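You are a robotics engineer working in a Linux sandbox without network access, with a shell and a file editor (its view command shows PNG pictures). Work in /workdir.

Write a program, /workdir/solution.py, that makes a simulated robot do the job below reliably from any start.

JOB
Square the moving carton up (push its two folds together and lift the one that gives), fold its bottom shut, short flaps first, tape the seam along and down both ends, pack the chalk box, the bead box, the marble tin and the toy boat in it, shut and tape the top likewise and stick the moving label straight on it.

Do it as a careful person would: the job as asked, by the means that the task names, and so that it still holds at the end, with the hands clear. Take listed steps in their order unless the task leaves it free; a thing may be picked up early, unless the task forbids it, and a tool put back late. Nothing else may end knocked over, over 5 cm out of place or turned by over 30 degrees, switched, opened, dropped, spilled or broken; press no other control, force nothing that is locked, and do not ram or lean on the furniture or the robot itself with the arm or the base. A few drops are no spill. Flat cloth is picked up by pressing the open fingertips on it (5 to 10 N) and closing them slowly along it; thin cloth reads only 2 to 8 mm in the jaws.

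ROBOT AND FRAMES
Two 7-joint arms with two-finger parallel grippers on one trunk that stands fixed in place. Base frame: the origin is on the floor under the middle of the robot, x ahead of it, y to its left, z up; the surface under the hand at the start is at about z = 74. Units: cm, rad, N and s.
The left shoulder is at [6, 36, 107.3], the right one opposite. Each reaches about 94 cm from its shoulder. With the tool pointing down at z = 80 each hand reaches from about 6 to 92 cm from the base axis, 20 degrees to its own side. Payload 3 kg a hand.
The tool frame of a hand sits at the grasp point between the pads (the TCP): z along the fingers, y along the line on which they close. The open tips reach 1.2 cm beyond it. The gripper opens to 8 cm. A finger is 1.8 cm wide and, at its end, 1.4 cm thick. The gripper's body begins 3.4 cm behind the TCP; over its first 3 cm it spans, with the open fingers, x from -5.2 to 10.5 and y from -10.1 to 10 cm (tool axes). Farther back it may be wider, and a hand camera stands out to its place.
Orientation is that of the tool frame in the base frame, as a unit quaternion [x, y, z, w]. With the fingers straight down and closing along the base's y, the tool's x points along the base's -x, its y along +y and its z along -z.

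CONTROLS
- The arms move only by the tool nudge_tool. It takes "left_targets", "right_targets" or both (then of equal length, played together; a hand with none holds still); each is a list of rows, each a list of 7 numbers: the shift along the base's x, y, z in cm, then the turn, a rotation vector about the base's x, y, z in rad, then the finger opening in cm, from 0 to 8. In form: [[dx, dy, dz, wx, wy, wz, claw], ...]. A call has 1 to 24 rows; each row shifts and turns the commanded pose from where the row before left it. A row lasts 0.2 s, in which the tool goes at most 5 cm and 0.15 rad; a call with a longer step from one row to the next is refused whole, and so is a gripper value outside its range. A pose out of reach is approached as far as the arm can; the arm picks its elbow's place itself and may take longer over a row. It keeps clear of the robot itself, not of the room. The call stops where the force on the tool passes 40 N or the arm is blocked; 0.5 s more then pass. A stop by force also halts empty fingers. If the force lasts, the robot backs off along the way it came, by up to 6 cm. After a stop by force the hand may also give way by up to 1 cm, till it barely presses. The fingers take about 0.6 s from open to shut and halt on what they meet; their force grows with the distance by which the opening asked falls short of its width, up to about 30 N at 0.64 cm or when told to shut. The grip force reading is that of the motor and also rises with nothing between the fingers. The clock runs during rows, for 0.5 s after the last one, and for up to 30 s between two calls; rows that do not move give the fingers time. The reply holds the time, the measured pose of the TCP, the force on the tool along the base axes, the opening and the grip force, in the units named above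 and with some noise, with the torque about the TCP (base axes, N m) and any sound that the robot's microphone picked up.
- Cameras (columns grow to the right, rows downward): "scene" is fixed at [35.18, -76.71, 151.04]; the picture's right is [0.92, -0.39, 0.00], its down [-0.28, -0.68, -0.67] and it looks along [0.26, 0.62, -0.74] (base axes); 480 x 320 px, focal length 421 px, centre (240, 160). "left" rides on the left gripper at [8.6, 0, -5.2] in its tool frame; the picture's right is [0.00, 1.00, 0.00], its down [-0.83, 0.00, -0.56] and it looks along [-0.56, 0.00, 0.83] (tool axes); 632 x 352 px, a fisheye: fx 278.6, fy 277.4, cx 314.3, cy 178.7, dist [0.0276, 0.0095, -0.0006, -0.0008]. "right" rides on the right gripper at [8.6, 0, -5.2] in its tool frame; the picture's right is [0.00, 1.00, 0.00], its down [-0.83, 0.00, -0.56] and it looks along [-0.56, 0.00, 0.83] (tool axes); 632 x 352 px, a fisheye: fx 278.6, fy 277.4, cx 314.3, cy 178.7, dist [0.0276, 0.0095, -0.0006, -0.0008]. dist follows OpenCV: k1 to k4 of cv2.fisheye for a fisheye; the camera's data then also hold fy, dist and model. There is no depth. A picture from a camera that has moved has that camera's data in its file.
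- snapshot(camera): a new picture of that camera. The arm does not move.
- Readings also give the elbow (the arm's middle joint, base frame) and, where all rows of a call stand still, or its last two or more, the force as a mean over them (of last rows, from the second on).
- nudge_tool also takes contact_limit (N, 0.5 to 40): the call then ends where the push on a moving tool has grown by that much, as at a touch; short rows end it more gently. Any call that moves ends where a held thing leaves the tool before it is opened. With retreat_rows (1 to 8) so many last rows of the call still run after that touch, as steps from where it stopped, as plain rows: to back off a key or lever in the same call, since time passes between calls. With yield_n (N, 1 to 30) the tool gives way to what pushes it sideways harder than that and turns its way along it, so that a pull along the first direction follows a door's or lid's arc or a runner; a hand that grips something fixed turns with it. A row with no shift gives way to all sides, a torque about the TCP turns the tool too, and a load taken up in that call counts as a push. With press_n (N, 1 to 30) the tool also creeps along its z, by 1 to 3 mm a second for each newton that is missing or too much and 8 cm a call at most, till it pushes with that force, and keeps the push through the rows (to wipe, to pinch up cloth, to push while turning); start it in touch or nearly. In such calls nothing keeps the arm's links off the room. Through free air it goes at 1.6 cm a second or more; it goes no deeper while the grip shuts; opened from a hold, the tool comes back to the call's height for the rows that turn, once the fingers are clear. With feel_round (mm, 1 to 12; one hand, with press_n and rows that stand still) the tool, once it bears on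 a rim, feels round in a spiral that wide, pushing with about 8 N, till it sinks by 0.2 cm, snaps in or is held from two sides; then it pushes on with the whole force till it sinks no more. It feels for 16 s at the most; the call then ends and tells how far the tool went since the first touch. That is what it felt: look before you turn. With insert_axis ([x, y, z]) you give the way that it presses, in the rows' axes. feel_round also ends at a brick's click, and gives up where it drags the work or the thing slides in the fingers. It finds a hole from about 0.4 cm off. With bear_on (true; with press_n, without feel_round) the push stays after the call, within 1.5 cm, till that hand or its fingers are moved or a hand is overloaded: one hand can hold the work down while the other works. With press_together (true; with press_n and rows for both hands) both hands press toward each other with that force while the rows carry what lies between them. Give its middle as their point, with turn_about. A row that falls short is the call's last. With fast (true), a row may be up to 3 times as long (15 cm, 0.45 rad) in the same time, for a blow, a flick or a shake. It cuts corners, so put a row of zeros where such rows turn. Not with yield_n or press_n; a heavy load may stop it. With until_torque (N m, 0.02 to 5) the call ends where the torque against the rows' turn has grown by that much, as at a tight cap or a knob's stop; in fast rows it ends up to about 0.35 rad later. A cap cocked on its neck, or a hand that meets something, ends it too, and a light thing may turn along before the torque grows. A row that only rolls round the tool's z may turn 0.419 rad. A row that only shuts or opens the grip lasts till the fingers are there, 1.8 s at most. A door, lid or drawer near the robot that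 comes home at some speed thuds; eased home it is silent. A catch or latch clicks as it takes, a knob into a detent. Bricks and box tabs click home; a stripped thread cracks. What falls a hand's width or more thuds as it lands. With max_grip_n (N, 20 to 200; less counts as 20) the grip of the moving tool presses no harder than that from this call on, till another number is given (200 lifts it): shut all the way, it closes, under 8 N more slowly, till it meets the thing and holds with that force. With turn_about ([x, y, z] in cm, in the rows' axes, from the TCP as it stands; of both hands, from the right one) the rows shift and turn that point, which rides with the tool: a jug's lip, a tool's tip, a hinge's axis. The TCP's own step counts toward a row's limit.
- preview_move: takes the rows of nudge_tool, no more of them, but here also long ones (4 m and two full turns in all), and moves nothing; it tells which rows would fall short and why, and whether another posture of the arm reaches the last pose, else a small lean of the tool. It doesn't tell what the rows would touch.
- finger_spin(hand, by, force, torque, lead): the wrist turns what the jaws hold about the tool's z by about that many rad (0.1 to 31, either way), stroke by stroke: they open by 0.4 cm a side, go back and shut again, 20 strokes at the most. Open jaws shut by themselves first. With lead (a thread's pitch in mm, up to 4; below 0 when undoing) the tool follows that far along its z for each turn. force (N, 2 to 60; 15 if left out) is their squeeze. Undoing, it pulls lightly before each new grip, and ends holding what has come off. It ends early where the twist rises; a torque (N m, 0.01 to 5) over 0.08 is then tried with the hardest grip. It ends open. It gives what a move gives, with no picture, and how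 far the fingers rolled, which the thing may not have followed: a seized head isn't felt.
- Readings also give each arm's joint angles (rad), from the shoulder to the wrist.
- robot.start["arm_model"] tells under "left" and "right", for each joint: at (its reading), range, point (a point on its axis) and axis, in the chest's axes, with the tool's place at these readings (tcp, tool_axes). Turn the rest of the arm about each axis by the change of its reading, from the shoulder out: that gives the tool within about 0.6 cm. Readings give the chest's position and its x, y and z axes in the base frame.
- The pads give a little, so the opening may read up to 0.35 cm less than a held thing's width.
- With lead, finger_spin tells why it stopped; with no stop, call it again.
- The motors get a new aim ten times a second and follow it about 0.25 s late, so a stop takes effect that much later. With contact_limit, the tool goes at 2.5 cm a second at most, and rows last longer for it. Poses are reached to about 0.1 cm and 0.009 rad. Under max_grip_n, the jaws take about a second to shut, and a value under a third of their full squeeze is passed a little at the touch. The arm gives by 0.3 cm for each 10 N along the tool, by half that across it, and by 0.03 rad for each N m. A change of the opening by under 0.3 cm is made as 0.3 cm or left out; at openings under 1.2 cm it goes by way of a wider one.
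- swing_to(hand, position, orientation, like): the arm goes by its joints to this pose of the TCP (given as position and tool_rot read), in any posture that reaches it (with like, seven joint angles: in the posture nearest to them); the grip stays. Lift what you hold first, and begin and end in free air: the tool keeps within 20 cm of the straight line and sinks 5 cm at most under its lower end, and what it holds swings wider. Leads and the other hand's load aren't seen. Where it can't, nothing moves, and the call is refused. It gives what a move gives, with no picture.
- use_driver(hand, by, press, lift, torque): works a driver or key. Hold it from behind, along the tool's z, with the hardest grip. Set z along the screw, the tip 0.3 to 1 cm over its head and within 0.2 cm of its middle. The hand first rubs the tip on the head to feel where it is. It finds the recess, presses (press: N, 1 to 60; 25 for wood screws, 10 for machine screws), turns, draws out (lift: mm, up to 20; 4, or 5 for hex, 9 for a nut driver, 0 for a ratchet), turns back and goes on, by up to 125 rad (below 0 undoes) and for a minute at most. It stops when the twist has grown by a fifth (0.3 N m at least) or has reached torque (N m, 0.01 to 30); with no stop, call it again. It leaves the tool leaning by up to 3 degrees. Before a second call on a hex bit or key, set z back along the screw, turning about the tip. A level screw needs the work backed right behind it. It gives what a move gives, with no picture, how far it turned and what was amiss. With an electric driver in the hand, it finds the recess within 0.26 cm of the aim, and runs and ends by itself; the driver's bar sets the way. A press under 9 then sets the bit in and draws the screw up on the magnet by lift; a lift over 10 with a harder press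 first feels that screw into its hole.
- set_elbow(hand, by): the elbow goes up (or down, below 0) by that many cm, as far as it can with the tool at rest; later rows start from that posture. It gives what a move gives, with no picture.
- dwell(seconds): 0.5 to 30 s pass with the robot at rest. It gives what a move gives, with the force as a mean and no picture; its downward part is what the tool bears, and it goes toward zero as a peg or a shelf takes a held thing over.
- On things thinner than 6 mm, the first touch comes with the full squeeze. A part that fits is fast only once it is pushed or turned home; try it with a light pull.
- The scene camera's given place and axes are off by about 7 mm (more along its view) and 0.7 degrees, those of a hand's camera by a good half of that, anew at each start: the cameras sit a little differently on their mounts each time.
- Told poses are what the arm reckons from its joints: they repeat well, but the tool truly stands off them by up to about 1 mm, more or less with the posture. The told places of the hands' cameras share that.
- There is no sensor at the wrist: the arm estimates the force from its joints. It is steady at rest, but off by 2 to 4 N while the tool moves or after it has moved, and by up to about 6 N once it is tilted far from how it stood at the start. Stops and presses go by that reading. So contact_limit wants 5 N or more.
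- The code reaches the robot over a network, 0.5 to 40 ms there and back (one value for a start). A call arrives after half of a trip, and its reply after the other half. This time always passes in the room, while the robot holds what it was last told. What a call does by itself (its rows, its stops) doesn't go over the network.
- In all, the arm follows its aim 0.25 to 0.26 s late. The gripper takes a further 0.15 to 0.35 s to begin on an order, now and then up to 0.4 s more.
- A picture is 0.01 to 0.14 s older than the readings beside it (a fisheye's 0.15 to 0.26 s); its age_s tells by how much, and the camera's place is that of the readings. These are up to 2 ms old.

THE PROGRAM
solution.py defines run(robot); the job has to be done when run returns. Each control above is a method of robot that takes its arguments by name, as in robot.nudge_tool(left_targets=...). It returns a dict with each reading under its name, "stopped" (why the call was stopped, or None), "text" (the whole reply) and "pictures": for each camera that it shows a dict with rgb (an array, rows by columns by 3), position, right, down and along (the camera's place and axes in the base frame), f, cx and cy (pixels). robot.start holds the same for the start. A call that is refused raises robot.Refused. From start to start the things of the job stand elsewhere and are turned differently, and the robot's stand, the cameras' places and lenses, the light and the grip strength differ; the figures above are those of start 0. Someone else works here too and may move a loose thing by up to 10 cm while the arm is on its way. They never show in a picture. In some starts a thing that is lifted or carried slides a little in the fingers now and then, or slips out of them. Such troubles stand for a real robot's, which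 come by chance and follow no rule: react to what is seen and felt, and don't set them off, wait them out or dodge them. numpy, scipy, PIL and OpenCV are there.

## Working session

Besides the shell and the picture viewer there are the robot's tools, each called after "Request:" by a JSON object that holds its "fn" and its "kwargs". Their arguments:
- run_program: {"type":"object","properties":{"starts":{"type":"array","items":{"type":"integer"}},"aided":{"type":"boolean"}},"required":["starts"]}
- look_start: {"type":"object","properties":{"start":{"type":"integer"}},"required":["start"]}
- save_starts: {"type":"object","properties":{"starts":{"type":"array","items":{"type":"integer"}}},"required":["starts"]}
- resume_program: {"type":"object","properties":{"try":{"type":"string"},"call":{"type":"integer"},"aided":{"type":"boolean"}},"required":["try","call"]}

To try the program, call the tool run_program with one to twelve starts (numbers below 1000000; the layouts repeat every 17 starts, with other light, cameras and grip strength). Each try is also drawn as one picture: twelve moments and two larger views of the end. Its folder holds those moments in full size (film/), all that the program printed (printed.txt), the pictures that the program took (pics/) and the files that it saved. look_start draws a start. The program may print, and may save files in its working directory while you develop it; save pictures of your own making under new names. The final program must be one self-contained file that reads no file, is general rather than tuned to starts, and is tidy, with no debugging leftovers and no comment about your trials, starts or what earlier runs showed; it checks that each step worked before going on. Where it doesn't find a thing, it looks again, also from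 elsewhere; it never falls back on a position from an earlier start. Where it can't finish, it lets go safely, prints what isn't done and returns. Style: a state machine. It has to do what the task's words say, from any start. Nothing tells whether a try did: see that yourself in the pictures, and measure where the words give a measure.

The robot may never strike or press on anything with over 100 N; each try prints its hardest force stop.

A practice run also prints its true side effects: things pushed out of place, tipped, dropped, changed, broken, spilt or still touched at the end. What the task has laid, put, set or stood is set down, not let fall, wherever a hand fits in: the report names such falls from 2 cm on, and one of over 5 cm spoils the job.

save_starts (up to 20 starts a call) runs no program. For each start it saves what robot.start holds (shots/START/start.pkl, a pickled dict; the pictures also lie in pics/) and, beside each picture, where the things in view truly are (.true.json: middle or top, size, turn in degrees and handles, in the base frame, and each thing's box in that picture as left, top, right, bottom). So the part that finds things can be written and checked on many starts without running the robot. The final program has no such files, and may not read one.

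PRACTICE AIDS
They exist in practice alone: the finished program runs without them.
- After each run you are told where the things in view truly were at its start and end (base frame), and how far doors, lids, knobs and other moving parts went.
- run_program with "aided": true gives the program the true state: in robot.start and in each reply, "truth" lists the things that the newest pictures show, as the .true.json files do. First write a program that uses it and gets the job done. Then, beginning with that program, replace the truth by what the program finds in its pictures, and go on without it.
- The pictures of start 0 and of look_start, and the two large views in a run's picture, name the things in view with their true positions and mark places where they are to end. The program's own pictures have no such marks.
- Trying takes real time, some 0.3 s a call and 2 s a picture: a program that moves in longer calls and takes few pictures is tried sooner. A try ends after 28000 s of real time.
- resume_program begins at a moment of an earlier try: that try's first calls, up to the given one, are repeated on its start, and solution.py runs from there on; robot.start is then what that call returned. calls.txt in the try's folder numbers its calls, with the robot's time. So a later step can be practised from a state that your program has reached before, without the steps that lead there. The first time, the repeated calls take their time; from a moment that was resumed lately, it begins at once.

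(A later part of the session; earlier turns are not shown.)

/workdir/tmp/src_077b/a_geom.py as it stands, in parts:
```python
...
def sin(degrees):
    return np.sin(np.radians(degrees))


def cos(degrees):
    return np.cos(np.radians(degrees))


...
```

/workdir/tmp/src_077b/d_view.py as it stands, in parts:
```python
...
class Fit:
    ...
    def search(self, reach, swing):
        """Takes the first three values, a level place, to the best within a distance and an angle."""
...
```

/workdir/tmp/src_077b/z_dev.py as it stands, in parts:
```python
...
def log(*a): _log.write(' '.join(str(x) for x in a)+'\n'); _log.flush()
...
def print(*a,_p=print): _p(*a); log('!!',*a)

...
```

```bash
cd /workdir && cat > tmp/t33.py <<'E'
import re,glob,sys,numpy as np
for pat in sys.argv[1:]:
  for d in sorted(glob.glob('runs/%s*'%pat)):
    st='';cur=[];k=0;L=open(d+'/log.txt').read().split('\n')
    for n,l in enumerate(L+['== end']):
        if l.startswith('=='):
            if st=='hold_shut' and any(x.startswith('   A') for x in cur):
                A=[x for x in cur if x.startswith('   A')][-1]; fit=np.array([x for x in cur if x.startswith('   fit')][-1].split('[')[1].split(']')[0].split(),float)
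                tr=re.search(r'\], (\S+), 90\) \[(\S+), (\S+),',A); bw=re.search(r'bw=(\d+)',A)
            if st=='aim_gun':
                g=[x for x in cur if 'gun err' in x]
            if st=='tape' and len(cur)>10 and g and tr:
                k+=1; e=np.array(re.findall(r'-?\d+\.\d',g[-1]),float).reshape(2,3); a=np.array([np.cos(np.radians(fit[2])),np.sin(np.radians(fit[2])),0]); b=np.cross([0,0,1],a)
                nxt='\n'.join(L[n:n+40]); bad='MISS' if 'No tape' in nxt.split('== hold_shut')[0].split('== turn_over')[0].split('== take_label')[0] else ''
                dp=np.r_[fit[:2]-np.array(tr.groups()[1:],float),0]
                print(d[5:8],d[-3:],k,'yawerr %.1f shear %.1f true %s'%(fit[2]-180-float(tr.group(1)),fit[3],bw and bw.group(1)),'pos a%.1f b%.1f'%(dp@a,dp@b),' gun a %.1f %.1f b %.2f %.2f z %.1f %.1f'%(*(e@a),*(e@b),*e[:,2]),bad)
            st=l.split()[1]; cur=[]
        else: cur.append(l)
E
python3 tmp/t33.py 077_ 078_; grep -n "ROLLER\|GUN_GRIP =\|^GUN\|^HUB" -A1 src/d_view.py
```

```text
077 300 1 yawerr -0.4 shear 87.1 true 93 pos a-0.3 b-0.1  gun a 0.3 0.2 b -0.08 0.19 z -0.1 -0.1 
077 300 2 yawerr 0.4 shear 92.9 true 92 pos a-0.3 b-0.2  gun a 0.2 0.2 b -0.01 0.48 z -0.1 -0.1 
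077 301 1 yawerr 0.4 shear 87.4 true 93 pos a-0.5 b0.2  gun a 0.4 0.4 b -0.06 0.22 z -0.3 -0.4 
077 301 2 yawerr -0.1 shear 92.6 true 92 pos a-0.4 b-0.0  gun a 0.4 0.3 b -0.03 0.38 z -0.4 -0.4 
077 302 1 yawerr 0.0 shear 87.3 true 93 pos a-0.4 b0.0  gun a 0.3 0.3 b 0.25 0.03 z -0.2 -0.1 
077 302 2 yawerr 0.0 shear 93.0 true 92 pos a-0.8 b0.1  gun a 0.3 0.2 b 0.19 0.11 z -0.1 -0.1 
077 303 1 yawerr 0.7 shear 87.6 true 92 pos a-0.3 b-0.1  gun a 0.2 0.2 b 0.11 0.11 z -0.1 -0.1 
077 303 2 yawerr 0.1 shear 92.9 true 92 pos a-0.5 b0.2  gun a 0.2 0.1 b 0.13 0.17 z -0.1 -0.1 
077 304 1 yawerr -0.5 shear 87.0 true 93 pos a-0.3 b-0.3  gun a 0.3 0.2 b 0.04 0.24 z -0.2 -0.2 
077 304 2 yawerr 0.0 shear 92.8 true 92 pos a-0.3 b-0.3  gun a 0.3 0.2 b 0.05 0.33 z -0.2 -0.2 
077 305 1 yawerr 0.2 shear 87.4 true 93 pos a-0.4 b0.1  gun a 0.1 -0.0 b -0.07 0.14 z 0.1 0.0 
077 305 2 yawerr -0.2 shear 92.6 true 92 pos a-0.1 b-0.0  gun a 0.2 0.1 b -0.13 0.22 z 0.1 -0.0 
077 306 1 yawerr -0.6 shear 87.3 true 93 pos a-0.1 b-0.0  gun a 0.3 0.2 b -0.16 0.26 z -0.2 -0.2 
077 306 2 yawerr -0.3 shear 92.7 true 92 pos a-0.2 b-0.1  gun a 0.3 0.1 b -0.15 0.40 z -0.2 -0.2 
077 307 1 yawerr 0.0 shear 87.6 true 93 pos a-0.4 b-0.1  gun a 0.3 0.2 b 0.07 0.12 z -0.1 -0.1 
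077 307 2 yawerr 0.0 shear 92.9 true 92 pos a-0.1 b-0.3  gun a 0.2 0.2 b 0.01 0.36 z -0.1 -0.2 MISS
077 307 3 yawerr -0.1 shear 92.8 true 92 pos a-0.0 b-0.3  gun a 0.2 0.1 b -0.09 0.18 z -0.1 -0.1 
077 308 1 yawerr 0.1 shear 87.2 true 93 pos a-0.3 b-0.1  gun a 0.2 0.1 b -0.05 0.30 z -0.2 -0.2 
077 308 2 yawerr 0.6 shear 93.4 true 93 pos a-0.5 b-0.0  gun a 0.2 0.1 b -0.04 0.44 z -0.1 -0.2 
077 310 1 yawerr 0.5 shear 87.3 true 93 pos a-0.3 b-0.0  gun a 0.2 0.2 b -0.19 0.23 z -0.1 -0.1 
077 310 2 yawerr -0.3 shear 92.8 true 92 pos a-0.4 b0.2  gun a 0.2 0.2 b -0.18 0.24 z -0.1 -0.1 
077 311 1 yawerr 0.4 shear 87.2 true 93 pos a-0.2 b0.2  gun a 0.5 0.4 b -0.20 -0.00 z -0.3 -0.3 
077 311 2 yawerr -0.2 shear 92.5 true 92 pos a-0.1 b0.1  gun a 0.4 0.4 b -0.13 0.23 z -0.2 -0.3 
078 315 1 yawerr 0.3 shear 87.3 true 93 pos a-0.4 b-0.1  gun a 0.3 0.2 b -0.08 0.20 z -0.3 -0.3 
078 315 2 yawerr 0.3 shear 93.0 true 92 pos a-0.5 b-0.1  gun a 0.4 0.3 b 0.02 0.16 z -0.3 -0.3 
078 316 1 yawerr -0.1 shear 87.6 true 93 pos a-0.5 b-0.1  gun a 0.3 0.3 b 0.16 0.16 z -0.2 -0.3 
078 317 1 yawerr 0.6 shear 87.3 true 93 pos a-0.3 b0.3  gun a 0.3 0.1 b -0.29 0.09 z -0.2 -0.1 
078 317 2 yawerr 0.2 shear 93.0 true 92 pos a-0.4 b0.3  gun a 0.3 0.2 b -0.28 0.13 z -0.2 -0.2 MISS
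078 317 3 yawerr 0.3 shear 92.8 true 93 pos a-0.2 b0.1  gun a 0.2 0.1 b -0.23 0.04 z -0.2 -0.2 
078 318 1 yawerr 0.4 shear 87.4 true 93 pos a-0.4 b-0.1  gun a 0.3 0.2 b 0.05 0.11 z -0.2 -0.3 
078 318 2 yawerr 0.0 shear 92.6 true 92 pos a-0.6 b-0.1  gun a 0.3 0.2 b 0.06 0.25 z -0.2 -0.2 
078 319 1 yawerr 0.0 shear 87.3 true 93 pos a-0.3 b-0.1  gun a 0.4 0.3 b 0.04 0.25 z -0.3 -0.3 
078 319 2 yawerr -0.5 shear 92.7 true 92 pos a-0.5 b-0.2  gun a 0.4 0.3 b -0.15 0.19 z -0.3 -0.3 
078 320 1 yawerr 0.6 shear 87.3 true 93 pos a-0.5 b-0.2  gun a 0.5 0.5 b 0.04 0.18 z -0.4 -0.4 
078 320 2 yawerr 0.5 shear 93.2 true 92 pos a-0.7 b0.0  gun a 0.5 0.5 b 0.14 0.19 z -0.4 -0.4 
078 321 1 yawerr -0.1 shear 87.4 true 93 pos a-0.4 b0.1  gun a 0.1 0.2 b 0.02 0.10 z -0.0 -0.0 
078 322 1 yawerr -0.3 shear 87.4 true 93 pos a-0.4 b0.1  gun a 0.2 0.1 b -0.07 0.14 z -0.1 -0.1 
078 322 2 yawerr -0.5 shear 93.8 true 92 pos a-0.2 b-0.1  gun a 0.3 0.1 b 0.03 0.15 z -0.1 -0.1 MISS
078 323 1 yawerr 0.6 shear 87.7 true 93 pos a-0.5 b0.2  gun a 0.3 0.2 b 0.14 0.20 z -0.2 -0.3 
078 323 2 yawerr 0.7 shear 92.6 true 92 pos a-0.5 b0.1  gun a 0.3 0.3 b 0.07 0.16 z -0.2 -0.2 
078 324 1 yawerr -0.1 shear 87.6 true 93 pos a-0.5 b0.1  gun a 0.4 0.4 b 0.12 0.03 z -0.3 -0.4 
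078 324 2 yawerr -0.3 shear 92.5 true 92 pos a-0.5 b0.0  gun a 0.5 0.4 b 0.10 0.05 z -0.3 -0.3 
078 325 1 yawerr -0.1 shear 87.6 true 93 pos a-0.3 b-0.0  gun a 0.3 0.3 b 0.11 0.11 z -0.2 -0.2 
078 325 2 yawerr 0.1 shear 93.0 true 92 pos a-0.5 b0.0  gun a 0.3 0.2 b 0.12 0.24 z -0.2 -0.2 
078 326 1 yawerr 0.4 shear 87.7 true 92 pos a-0.6 b0.1  gun a 0.4 0.3 b 0.07 0.14 z -0.3 -0.3 
331:HUB = disc(8.4, 2.67, 3.7, (2.3, 2.6))
332:GUN = np.concatenate([block((-10.3, 2.6), (-1, 1), (-1.8, 1.2)), HUB])
333:GUN_HEIGHT, ROLLER = 2.9, vec(19.05, -3.3, 0)
334:GUN_GRIP = np.zeros(3), turn(Y, -27) @ np.diag([1.0, -1, -1])
335:GUN_POINTS = np.array([ROLLER, (8.4, 8.2, 0), (-10.3, 0, 0)]) @ GUN_GRIP[1]
336-
```

```bash
cd /workdir; ls; wc -l src/*.py; ls runs | tail -20
```

```text
__pycache__
dev
log.txt
pics
runs
shots
solution.py
src
start0
tmp
  149 src/a_geom.py
  129 src/b_kin.py
  193 src/c_arms.py
  345 src/d_view.py
  215 src/e_eyes.py
  735 src/p_job.py
   80 src/z_dev.py
 1846 total
077_start307
077_start308
077_start309
077_start310
077_start311
078_start315
078_start316
078_start317
078_start318
078_start319
078_start320
078_start321
078_start322
078_start323
078_start324
078_start325
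078_start326
079_start322
080_start322
081_start322
```

```bash
cd /workdir; sed -n 1,420p src/p_job.py
```

```text
# ---------------------------------------------------------------- the job

def touching(point, axes, edge, opening=0.0):
    """The pose that brings a point of the hand, given in the tool's axes, to a place."""
    return point - axes @ edge, axes, opening


def folding(crease, outward, angle, reach, lean=0.0):
    """Shut fingers against the outside of a flap that is folded inward by an angle from upright.

    Their inner edge is at a reach from the crease. It must not slide toward the flap's end: that drags the carton along.
    """
    along, face = UP * cos(angle) - outward * sin(angle), outward * cos(angle) + UP * sin(angle)
    if angle + lean < 0:
        reach, edge = 7.4, vec(-0.9, 0, reach - 6.2)
    elif angle + lean < 90:
        edge = vec(-0.9, 0, 1.2)
    else:
        reach, edge = reach - 1.8, vec(0.9, 0, 1.2)
    return touching(crease + reach * along + CARD * face, leaning(outward, lean), edge)


def spreading(crease, outward, angle, reach, lean):
    """Shut fingers against the inside of a flap that is bent outward by an angle from upright."""
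    return touching(crease + reach * (UP * cos(angle) + outward * sin(angle)), leaning(outward, lean),
                    vec(0.9 if angle - lean < 90 else -0.9, 0, 1.2))


def clamping(stage, squeeze, lift=0.0):
    """Both hands' open fingertips against the carton's end walls.

    A stage holds the carton's x, y and heading, the fingers' height and how far the carton is rolled about its length.
    """
    x, y, yaw, height, roll = stage
    rolled, pitch = turn(UP, yaw) @ turn(X, roll), np.interp(roll, [30, 150], [44, -45])
    corner = 0.9 * np.sign(pitch)
    return {hand: touching(vec(x, y, TABLE + height + lift) + rolled @ vec(side * (11 + CARD - squeeze), 0, corner),
                           rolled @ tool(vec(-side * cos(pitch), 0, -sin(pitch)), -UP), vec(-corner, 0, 1.2), 8)
            for hand, side in SIDE.items()}


def together(stages):
    return {hand: [stage[hand] for stage in stages] for hand in HANDS}


SQUARING, BOTTOM, PACKING = "squaring the carton up", "shutting and taping the bottom", "packing the "
TOP, LABELLING = "shutting and taping the top", "sticking the label on"

# After trouble in a state: the hands that draw back, and the state to go on with. Any other state is tried again.
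RECOVERY = {state: way for states, way in (
    (("place_flat", "open_up"), (HANDS, "check_flat")),
    (("check_flat",), (HANDS, "survey")),
    (("stand_up", "square"), (HANDS, "find_carton")),
    (("fold_short", "put_back", "set_down", "fold_long", "hold_shut", "check_seam", "spread"), (HANDS, "check_open")),
    (("take_gun", "aim_gun", "tape", "return_gun"), ([RIGHT], "take_gun")),
    (("turn_over",), (HANDS, "check_seam")),
    (("take_toy", "pack_toy"), ([LEFT], "check_toy")),
    (("stick_label",), (HANDS, "take_label"))) for state in states}
MOST_VISITS = 10                                        # a visit that ends in trouble counts twice
FLAPS = ((7.5, 90), (11, 180), (7.5, 270), (11, 0))     # how far from the middle each flap's crease is, and which way
SHUT, FOLDED = (90,) * 4, (42, 57)                      # long and short flaps spring back this far
CLAMPED = {True: 12.5, False: 7.4}                      # the fingers' height on a carton that is bottom up or not

# The way of the gun's roller: along the seam, the height over it, and the handle's tilt. The first wall is met at a
# steep tilt, which keeps the hand's body over the label feeder.
TAB = 4.35
BEFORE_WALL = [(-17, 7, -45), (-17, -TAB, -45), (-13.5, -TAB, -45)]
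UP_WALL = [(-2.5, -50), (0, -56), (2, -60)]
OVER_EDGE = [(-12 + 2.2 * share, 2, -60 + 65 * share) for share in np.linspace(0.2, 1, 5)]
ALONG_SEAM = [(-6, 7), (-1, 10), (5, 15), (11, 22)]
ROUND_EDGE = [(12, 1.2, 30), (13, 1, 45), (13.4, -1.3, 77)]


class Job:
    """Each state is a method that does one step, checks it and returns the name of the next state."""

    def __init__(self, robot):
        self.arms = Arms(robot)
        self.eyes = Eyes(self.arms)
        self.visits, self.toys, self.bottom_up, self.taped = Counter(), list(TOYS), True, False
        self.fold = self.work = self.box = self.stage = self.free = self.gun = self.toy_place = self.held = None
        self.shear, self.squeeze, self.flaps = 0, 0, np.zeros(4)
        self.todo = [SQUARING, BOTTOM, *(PACKING + toy.name for toy in TOYS), TOP, LABELLING]

    def step(self, state):
        self.visits[state] += 1
        if self.visits[state] > MOST_VISITS:
            return "give_up"
        try:
            return getattr(self, state)()
        except (Trouble, ValueError, self.arms.robot.Refused) as trouble:
            print("In %s: %s" % (state, trouble))
        self.visits[state] += 1
        hands, again = RECOVERY.get(state, (HANDS, state))
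        self.draw_back(hands)
        return again

    def done(self, part):
        if part in self.todo:
            self.todo.remove(part)
            self.visits.clear()

    def draw_back(self, hands):
        """Lifts hands clear of the carton. They keep what they carry, and let go of anything else."""
        arms = self.arms
        with suppress(Trouble):
            for hand in hands:
                if hand != arms.load and arms.claw[hand] == 0 and arms.opening(hand) > 0.15:
                    arms.grip({hand: min(8, arms.opening(hand) + 3)}, strict=False)
            back = {hand: withdrawn(arms.aim[hand], 0 if hand == arms.load else 5) for hand in hands}
            arms.move({hand: [pose, raised(pose, max(0, TABLE + RIM[True] + 13 - pose[0][2]) * UP)]
                       for hand, pose in back.items()}, step=2, strict=False)

    @property
    def rim(self):
        """Height of the creases that are uppermost."""
        return RIM[self.bottom_up]

    def over_box(self, hand):
        end = SIDE[hand] * self.box.a
        return self.box(0, 0, RIM[True] + 16) + 12 * end, leaning(end, 8), 8

    def see_box(self, hands, choices=(), shears=(), leeway=1.5):
        """Measures the standing carton from above. Returns whether it is where it was."""
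        self.arms.enter({hand: [self.over_box(hand)] for hand in hands})
        before, guesses = self.box, [(*self.box.values, shear, *self.flaps) for shear in (self.shear, *shears)]
        self.box, self.shear, self.flaps = self.eyes.box(hands, self.bottom_up, guesses, choices)
        return self.box.near(before, leeway, 4 * leeway)

    def confirm_box(self, hands):
        self.eyes.confirm("carton", hands, partial(standing_carton, self.bottom_up), "card",
                          (*self.box.values, self.shear, *self.flaps), (2, 5, 5, 5, 5))

    @staticmethod
    def over_flat(place, height, spread=11):
        """Both hands on a line through the flat carton's middle, the fingertips at a height."""
        return {hand: (place(-SIDE[hand] * spread, 0, height + 1.2), leaning(-place.a), 2) for hand in HANDS}

    def survey(self):
        arms, farther = self.arms, self.visits["survey"] // 2 * vec(-3, 0, 3)
        arms.enter({hand: [(vec(48, 22 * SIDE[hand], 116) + farther, leaning(-X, -12))] for hand in HANDS})
        flat = self.eyes.survey()
        arms.enter({hand: [raised(pose, farther)] for hand, pose in self.over_flat(Place(flat.x - 3, flat.y, -90), 30, 17).items()})
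        self.fold = self.eyes.calibrate().moved(a=-18.5)
        return "place_flat"

    def place_flat(self):
        """Slides the flat carton to where a finger fits beside each fold; it may have to push the toys' board aside."""
        arms, flat, (low, high) = self.arms, self.fold.moved(a=18.5), self.eyes.lane()
        goal = Place(self.eyes.front() + 5, low + 18.5 + np.clip((high - low - 37) / 2, FINGER_ROOM, 5), -90)
        swing, way = np.clip(wrap(goal.yaw - flat.yaw), -90, 90), [flat]
        if abs(swing) > 8:
            turning = Place(goal.x, max(goal.y, low + 23), flat.yaw)
            way += [turning.moved(yaw=angle) for angle in steps(0, swing, 8)]
        if high - goal.y - 18.5 < FINGER_ROOM + 0.5:
            way += [goal, goal.moved(a=-FINGER_ROOM - 0.8)]
        line = [place.moved(yaw=swing - np.clip(swing, -40, 40)) for place in way + [goal]]
        way = together([self.over_flat(place, 0.65) for place in line])
        arms.enter({hand: [raised(way[hand][0], 14 * UP), *way[hand]] for hand in HANDS})
        arms.move(together([self.over_flat(line[0], 2)]))
        arms.move(together([self.over_flat(line[0], 0.65)]), step=0.3)
        arms.move({hand: way[hand][1:] for hand in HANDS}, step=2, angle=0.1, hold=1)
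        arms.move(together([self.over_flat(line[-1], 10)]))
        self.fold = goal.moved(a=-18.5)
        return "check_flat"

    def check_flat(self):
        arms, eyes = self.arms, self.eyes
        arms.enter({hand: [pose] for hand, pose in self.over_flat(self.fold.moved(a=18.5), 24, 19).items()})
        self.fold, self.shear = eyes.lying(HANDS, self.fold)
        fold, (low, high), front = self.fold, eyes.lane(), eyes.front()
        x = max(front + 7.5, 58)
        y = max(low + 17.5, min(-4, high - np.interp(x, [58, 64], [25, 18])))
        self.work = Place(x, y, bearing(vec(x, y, 0) - SHOULDER) + 95 - (x - 55) * 0.15)
        if self.shear > 31:
            return "stand_up"
        if min(high - fold.y, fold.y - 37 - low) > 2 and abs(fold.yaw + 90) < 6 and abs(fold(18.5)[0] - front - 5) < 3:
            return "open_up"
        return "place_flat"

    def open_up(self):
        """Pushes the two folds together, so that the right one rises, and takes it on till the walls are past square.

        The left hand has to lean away from the rising wall; the carton slides right so that it stays off the toys.
        """
        arms, start = self.arms, self.fold
        aside, ahead = max(0, 13.5 - (self.eyes.lane()[1] - start.y)), max(0, 54 - start.x)
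        body = np.array([[-4.3, 0, -5.2], [-4.3, 0, -8.7]])

        def poses(angle, squeeze, lower=0.0, share=0.0):
            at = start.moved(aside * share * np.interp(angle, [30, 55], [0, 1]), ahead * share - 1.3)
            lean = np.clip(angle - 46, 0, 28)
            axes, height = leaning(-at.a, lean), np.interp(angle, [10, 25], [0.25, 0.55]) + 2.3 * sin(lean)
            corners = at.local(at(0, 0, height - CARD) + body @ axes.T)
            fold = CARD * sin(angle) + max(0, *(corners[:, 0] - corners[:, 2] * cos(angle) / sin(angle)))
            right = fold + 22 + 15 * cos(angle) + CARD * sin(angle) + lower * max(0, -cos(angle))
            return (touching(at(squeeze, 0, height), axes, vec(-0.9, 0, 1.2), 5),
                    touching(at(right - squeeze, 0, max(0.4, 0.28 + 15 * sin(angle) - lower)),
                             turn(at.b, 5) @ leaning(-at.a), vec(0.9, 0, 1.2), 5))

        def play(stages, **options):
            arms.move(dict(zip(HANDS, zip(*(poses(*stage) for stage in stages)))), **options)

        def check(least):
            if min(-SIDE[hand] * arms.force(hand) @ start.a for hand in HANDS) < least:
                raise Trouble("a finger missed its fold")

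        seat = self.shear if self.shear > 9 else 2
        beside, widest = poses(seat, -0.65, 3 * (seat > 2)), poses(104, 0, 2.4, 1)
        arms.enter({hand: [raised(beside[i], 14 * UP), beside[i], poses(55, 0, 2.4, 1)[i], widest[i]]
                    for i, hand in enumerate(HANDS)}, 86)
        arms.move({hand: [raised(pose, z * UP) for z in (3, 1.5)] for hand, pose in zip(HANDS, beside)})
        if seat == 2:
            play([(2, -0.65), (2, 0)], step=0.3)
            play([(2, 1.1), (5, 1.1)], step=0.13)
            check(10)
            play([(10, 0.8), (15, 0.55), (25, 0.35), (35, 0.2), (44, 0.1), (35, 0), (25, 0), (14, -0.3), (12, -0.8)], step=0.8)
            seat = 12
        play([(seat, -0.8, 3), (seat, 0.3, 3), (seat + 8, 0.3, 2.6)], step=0.4)
        play([(angle, 0.15, 2.4, np.interp(angle, [seat + 18, 52 + seat / 4], [0, 1])) for angle in steps(seat + 13, 75, 6)], step=0.9)
        play([(angle, 0.2, 2.4, 1) for angle in (80, 85, 90, 95, 100, 104)], step=0.6, hold=6)
        play([(angle, 0, 2.4, 1) for angle in range(100, 49, -10)] + [(44, -0.3, 2.4, 1)], step=1.5)
        self.fold = start.moved(a=0.8 * aside, b=ahead)
        arms.move({hand: [raised(arms.aim[hand], 14 * UP)] for hand in HANDS}, strict=False)
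        return "check_flat"

    def pinches(self, hand):
        return self.arms.claw[hand] == 0 and 0.12 < self.arms.opening(hand) < 0.7

    def pinch(self, hands):
        self.arms.grip({hand: 0 for hand in hands})
        if not all(map(self.pinches, hands)):
            raise Trouble("there is no flap between the fingers")

    def stand_up(self):
        """Takes the upper bottom flap and sets the carton on its top flaps."""
        arms, tube, work, shear = self.arms, self.fold, self.work, self.shear
        crease = tube(11 + 15 * cos(shear) - PINCH, -WALL / 2, CARD * 1.5 + 15 * sin(shear))
        upright = shear + 10.5                          # relieved of their weight, the walls open farther
        end = work(PINCH - 7.5 * cos(upright), -7.675 * sin(upright), self.rim - 0.1)
        swing = wrap(work.yaw + 180 - tube.yaw)

        def holding(point, pitch, yaw=0.0, back=0.0, opening=0):
            tilt = turn(UP, yaw) @ turn(tube.a, -pitch)
            return point - (5.8 + back) * tilt @ tube.b, tilt @ turn(UP, -12) @ tool(tube.b, -tube.a), opening

        pitch = np.interp(shear, [25, 42], [22, 10])
        above = vec(0, -np.clip(crease[1], 0, 7), 12)   # no nearer to the left shoulder than the elbow allows
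        reach = [holding(crease + shift, pitch, 0, back, 5) for shift, back in ((above, 5), (0, 5), (0, 0))]
        lift = [holding(crease + 4 * UP, pitch + 10), holding(0.7 * crease + 0.3 * end + 9 * UP, 40),
                holding(end + 6 * UP, 70, swing / 3), holding(end + 3 * UP, 92, swing)]
        self.box, self.shear, self.flaps = work, upright, np.zeros(4)
        arms.enter({RIGHT: [(work(-24, 6, 38), leaning(-work.a))], LEFT: reach + lift})
        arms.move({LEFT: reach[1:2]}, step=3)
        self.eyes.confirm("carton", [LEFT], lying_carton, "card", (*tube.values, shear), [2])
        arms.move({LEFT: reach[2:]}, step=3)
        self.pinch([LEFT])
        arms.move({LEFT: lift}, step=3, angle=0.12)
        arms.move({LEFT: [holding(end + 0.15 * UP, 90, swing)]}, step=1)
        self.pinch([LEFT])
        return "square"

    def find_carton(self):
        """After a mishap in standing it up, the carton may stand or lie."""
        with suppress(Trouble):
            self.see_box(HANDS, [(-24, 0), (0,)] * 2, (50, 90))
            return "square"
        return "check_flat"

    def square(self):
        """Holds both long flaps, shears the walls past square and back, and bends these flaps outward."""
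        arms, hold, free = self.arms, {hand: PINCH for hand in HANDS}, [h for h in HANDS if not self.pinches(h)]
        nearer = np.clip(np.linalg.norm((self.work() - SHOULDER * MIRROR[LEFT])[:2]) - 67, 0, 7)

        def pinching(hand, box, shear, bend=0.0, opening=0):
            side = SIDE[hand]
            crease = box(side * (hold[hand] - 7.5 * cos(shear)), -side * 7.675 * sin(shear), self.rim - 0.1)
            tilt = turn(box.a, side * bend)
            return crease + 5.8 * tilt @ UP, tilt @ leaning(side * box.a, 12), opening

        def both(stages):
            return {hand: [pinching(hand, self.work.moved(a=nearer * bend / 55), shear, bend) for shear, bend in stages]
                    for hand in HANDS}

        arms.enter({hand: [raised(pinching(hand, self.box, self.shear, 0, 5), 12 * UP + 6 * SIDE[hand] * self.box.a),
                           *both([(70, 0), (90, 55)])[hand]] for hand in free})
        box, shear, _ = self.eyes.box(free, True, [(*self.box.values, self.shear + more, *self.flaps) for more in (0, 5)])
        if LEFT not in free:
            hold[LEFT] = box.local(arms.pose(LEFT)[0])[0] + 7.5 * cos(shear)
        take = {hand: pinching(hand, box, shear, -self.flaps[1 + SIDE[hand]], 5) for hand in free}
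        arms.move({hand: [raised(pose, 6 * UP + 1.2 * SIDE[hand] * box.a), pose] for hand, pose in take.items()}, step=3)
        self.pinch(free)
        past = 136 + (shear > 70) * (90 - shear) / 3 if shear < 90 else 50
        arms.move(both([(s, 0) for s in [*steps(shear, past, 8), past, past, *steps(past, 90, 8)]]), step=2)
        arms.move(both([(90, bend) for bend in (15, 30, 45, 55, 55, 40, 20)]), strict=False)
        arms.grip({hand: 5 for hand in HANDS})
        self.box, self.shear, self.flaps = self.work.moved(a=nearer * 20 / 55), 90, vec(-24, 0, -24, 0)
        arms.move({hand: [withdrawn(arms.aim[hand], 5), self.over_box(hand)] for hand in HANDS}, strict=False)
        return "check_open"

    def check_open(self):
        """Looks how the upper flaps stand, and picks the step that they call for."""
        self.see_box(HANDS, [(-24 if self.bottom_up else -65, 0, *FOLDED)] * 4)
        long, short = self.flaps[::2], self.flaps[1::2]
        if self.bottom_up and max(self.flaps) < 20 and abs(self.shear - 90) > 2 + 2 * self.visits["square"]:
            return "square"
        self.done(SQUARING)
        leeway = 2 if self.visits["fold_long"] or self.visits["spread"] > 2 else 4.5
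        if min(short) > -20 and not self.box.near(self.work, leeway, 10) and self.visits["put_back"] < 3:
            return "put_back"
        if self.toys and not self.bottom_up:
            return "spread" if max(self.flaps) > -40 else "take_toy"
        if min(short) < 30:
            return "spread" if max(long) > 10 else "fold_short"
        return "fold_long"

    def crease(self, flap, along=0.0, height=0.0):
        """A point on a flap's crease, and the way outward from there."""
        half, way = FLAPS[flap]
        outward = heading(self.box.yaw + way)
        return self.box(along, 0, self.rim + height) + half * outward, outward

    def fold_short(self):
        arms, flap = self.arms, {LEFT: 3, RIGHT: 1}

        def at(angle, out=0.0, up=0.0):
            poses, reach = {}, np.interp(angle, [0, 130], [6.3, 5])
            for hand in HANDS:
                crease, outward = self.crease(flap[hand], 0, up - 0.1)
                poses[hand] = folding(crease + out * outward, outward, angle, reach)
            return poses

        first = min(0, *self.flaps[1::2]) - 3
        fold = [at(angle) for angle in [*steps(first, 130, 9), 130, *steps(130, 70, 15)]]
        arms.enter(together([at(first, 2, 7), *fold]))
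        arms.move(together([at(first, 2, 3)]))
        self.confirm_box(HANDS)
        arms.move(together([at(first, 2), *fold]), step=1.5)
        arms.move(together([at(70, 5, 10)]))
        self.flaps[1::2] = FOLDED[1]
        return "check_open"

    def clamp(self, height, roll):
        arms, self.stage = self.arms, vec(*self.box.values, height, roll)
        near = together([clamping(self.stage, *apart) for apart in ((-2.5, 16), (-3, 3), (-0.8, 0))])
        arms.enter(near)
        arms.move({hand: near[hand][1:2] for hand in HANDS})
        self.confirm_box(HANDS)
        arms.move({hand: near[hand][2:] for hand in HANDS}, hold=2)
        free = arms.force(LEFT) - arms.force(RIGHT)
        for self.squeeze in (0.35, 0.5, 0.65, 0.8):
            arms.move(together([clamping(self.stage, self.squeeze)]), step=0.15, hold=2)
            if (arms.force(LEFT) - arms.force(RIGHT) - free) @ self.box.a / 2 > 11:
                return
        raise Trouble("the carton is not between the hands")

    def carry(self, place, height, roll=180):
        """Moves the clamped carton in small steps, which keep the hands equally far apart."""
        first, self.stage = self.stage, vec(*place.values, height, roll)
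        way = np.linspace(first, self.stage, int(max(np.abs(self.stage - first) / (1.2, 1.2, 2.5, 1.2, 4))) + 2)
        self.arms.move(together([clamping(stage, self.squeeze) for stage in way[1:]]))

    def put_back(self):
        """Returns a carton that has been moved to the place where the arms can tape it."""
        self.clamp(CLAMPED[self.bottom_up], 180)
        self.carry(self.box, CLAMPED[self.bottom_up] + 3)
        return "set_down"

    def set_down(self):
        """With the left elbow up, its wrist stays clear of the joints' ends on the way down."""
        arms, self.box = self.arms, self.work
        arms.call("set_elbow", hand=LEFT, by=20)
        for lift in (3, 0.8):
            self.carry(self.box, CLAMPED[self.bottom_up] + lift)
        arms.move(together([clamping(self.stage, squeeze, -0.8) for squeeze in (self.squeeze, -0.5)]), step=0.2)
        arms.move(together([clamping(self.stage, *apart) for apart in ((-3, 2), (-6, 19))]), strict=False)
        return "check_open"

    def straddling(self, height, aside=0.0):
        """The left hand's pose with a finger on each long flap."""
        box = self.box
        return touching(box(8, aside, self.rim + CARD + height), leaning(box.a, 25), vec(0.9, 0, 1.2), 8)

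    def fold_long(self):
        """The right hand holds the short flaps till the first long flap covers them; the left ends up holding all."""
        arms, box = self.arms, self.box
        flap = {LEFT: 2, RIGHT: 0}
        first = {hand: min(0, self.flaps[flap[hand]]) - 3 for hand in HANDS}

        def at(hand, angle):
            return folding(*self.crease(flap[hand], 6.5 * SIDE[hand]), angle, np.interp(angle, [0, 60, 100], [6.9, 6, 5.6]),
                           np.interp(angle, [0, 60], [0, 28]))

        def beside(hand, height):
            return raised(at(hand, first[hand]), height * UP - 2 * SIDE[hand] * box.b)

        def holding(height):
            covered = self.flaps[flap[RIGHT]] > 10
            return beside(RIGHT, height) if covered else (box(0, 4.3, self.rim + 1.2 + height), leaning(box.b), 8)

        arms.enter({LEFT: [beside(LEFT, 7), at(LEFT, 0), at(LEFT, 92)], RIGHT: [holding(14), at(RIGHT, 92)]})
        arms.move({LEFT: [beside(LEFT, 3)], RIGHT: [holding(5)]})
        self.confirm_box(HANDS)
        arms.move({LEFT: [beside(LEFT, 0)], RIGHT: [holding(-0.5)]}, step=1.2)
        arms.move({LEFT: [at(LEFT, angle) for angle in steps(first[LEFT], 65, 9)]}, step=1.2)
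        arms.move({RIGHT: [raised(arms.aim[RIGHT], 4 * UP + 1.5 * box.b), raised(holding(10), 4 * box.b),
                           beside(RIGHT, 8), beside(RIGHT, 0)]}, step=3)
        arms.move({LEFT: [at(LEFT, angle) for angle in steps(65, 94, 9)]}, step=1.2)
        arms.move({RIGHT: [at(RIGHT, angle) for angle in steps(first[RIGHT], 94, 9)]}, step=1.2, hold=2)
        arms.move({LEFT: [raised(arms.aim[LEFT], 4 * UP - 2 * box.b),
                          raised(arms.aim[LEFT], 13 * UP - 4 * box.b + 8 * box.a)]}, step=2.5)
        return "hold_shut"

    def hold_shut(self):
        arms, self.flaps, self.taped = self.arms, vec(*SHUT), False
        arms.enter({LEFT: [self.straddling(13, -1.5), self.straddling(0)]}, TABLE + self.rim + 9)
        arms.move({LEFT: [self.straddling(7.5, -1.5)]})
        self.free = arms.force(LEFT)
```

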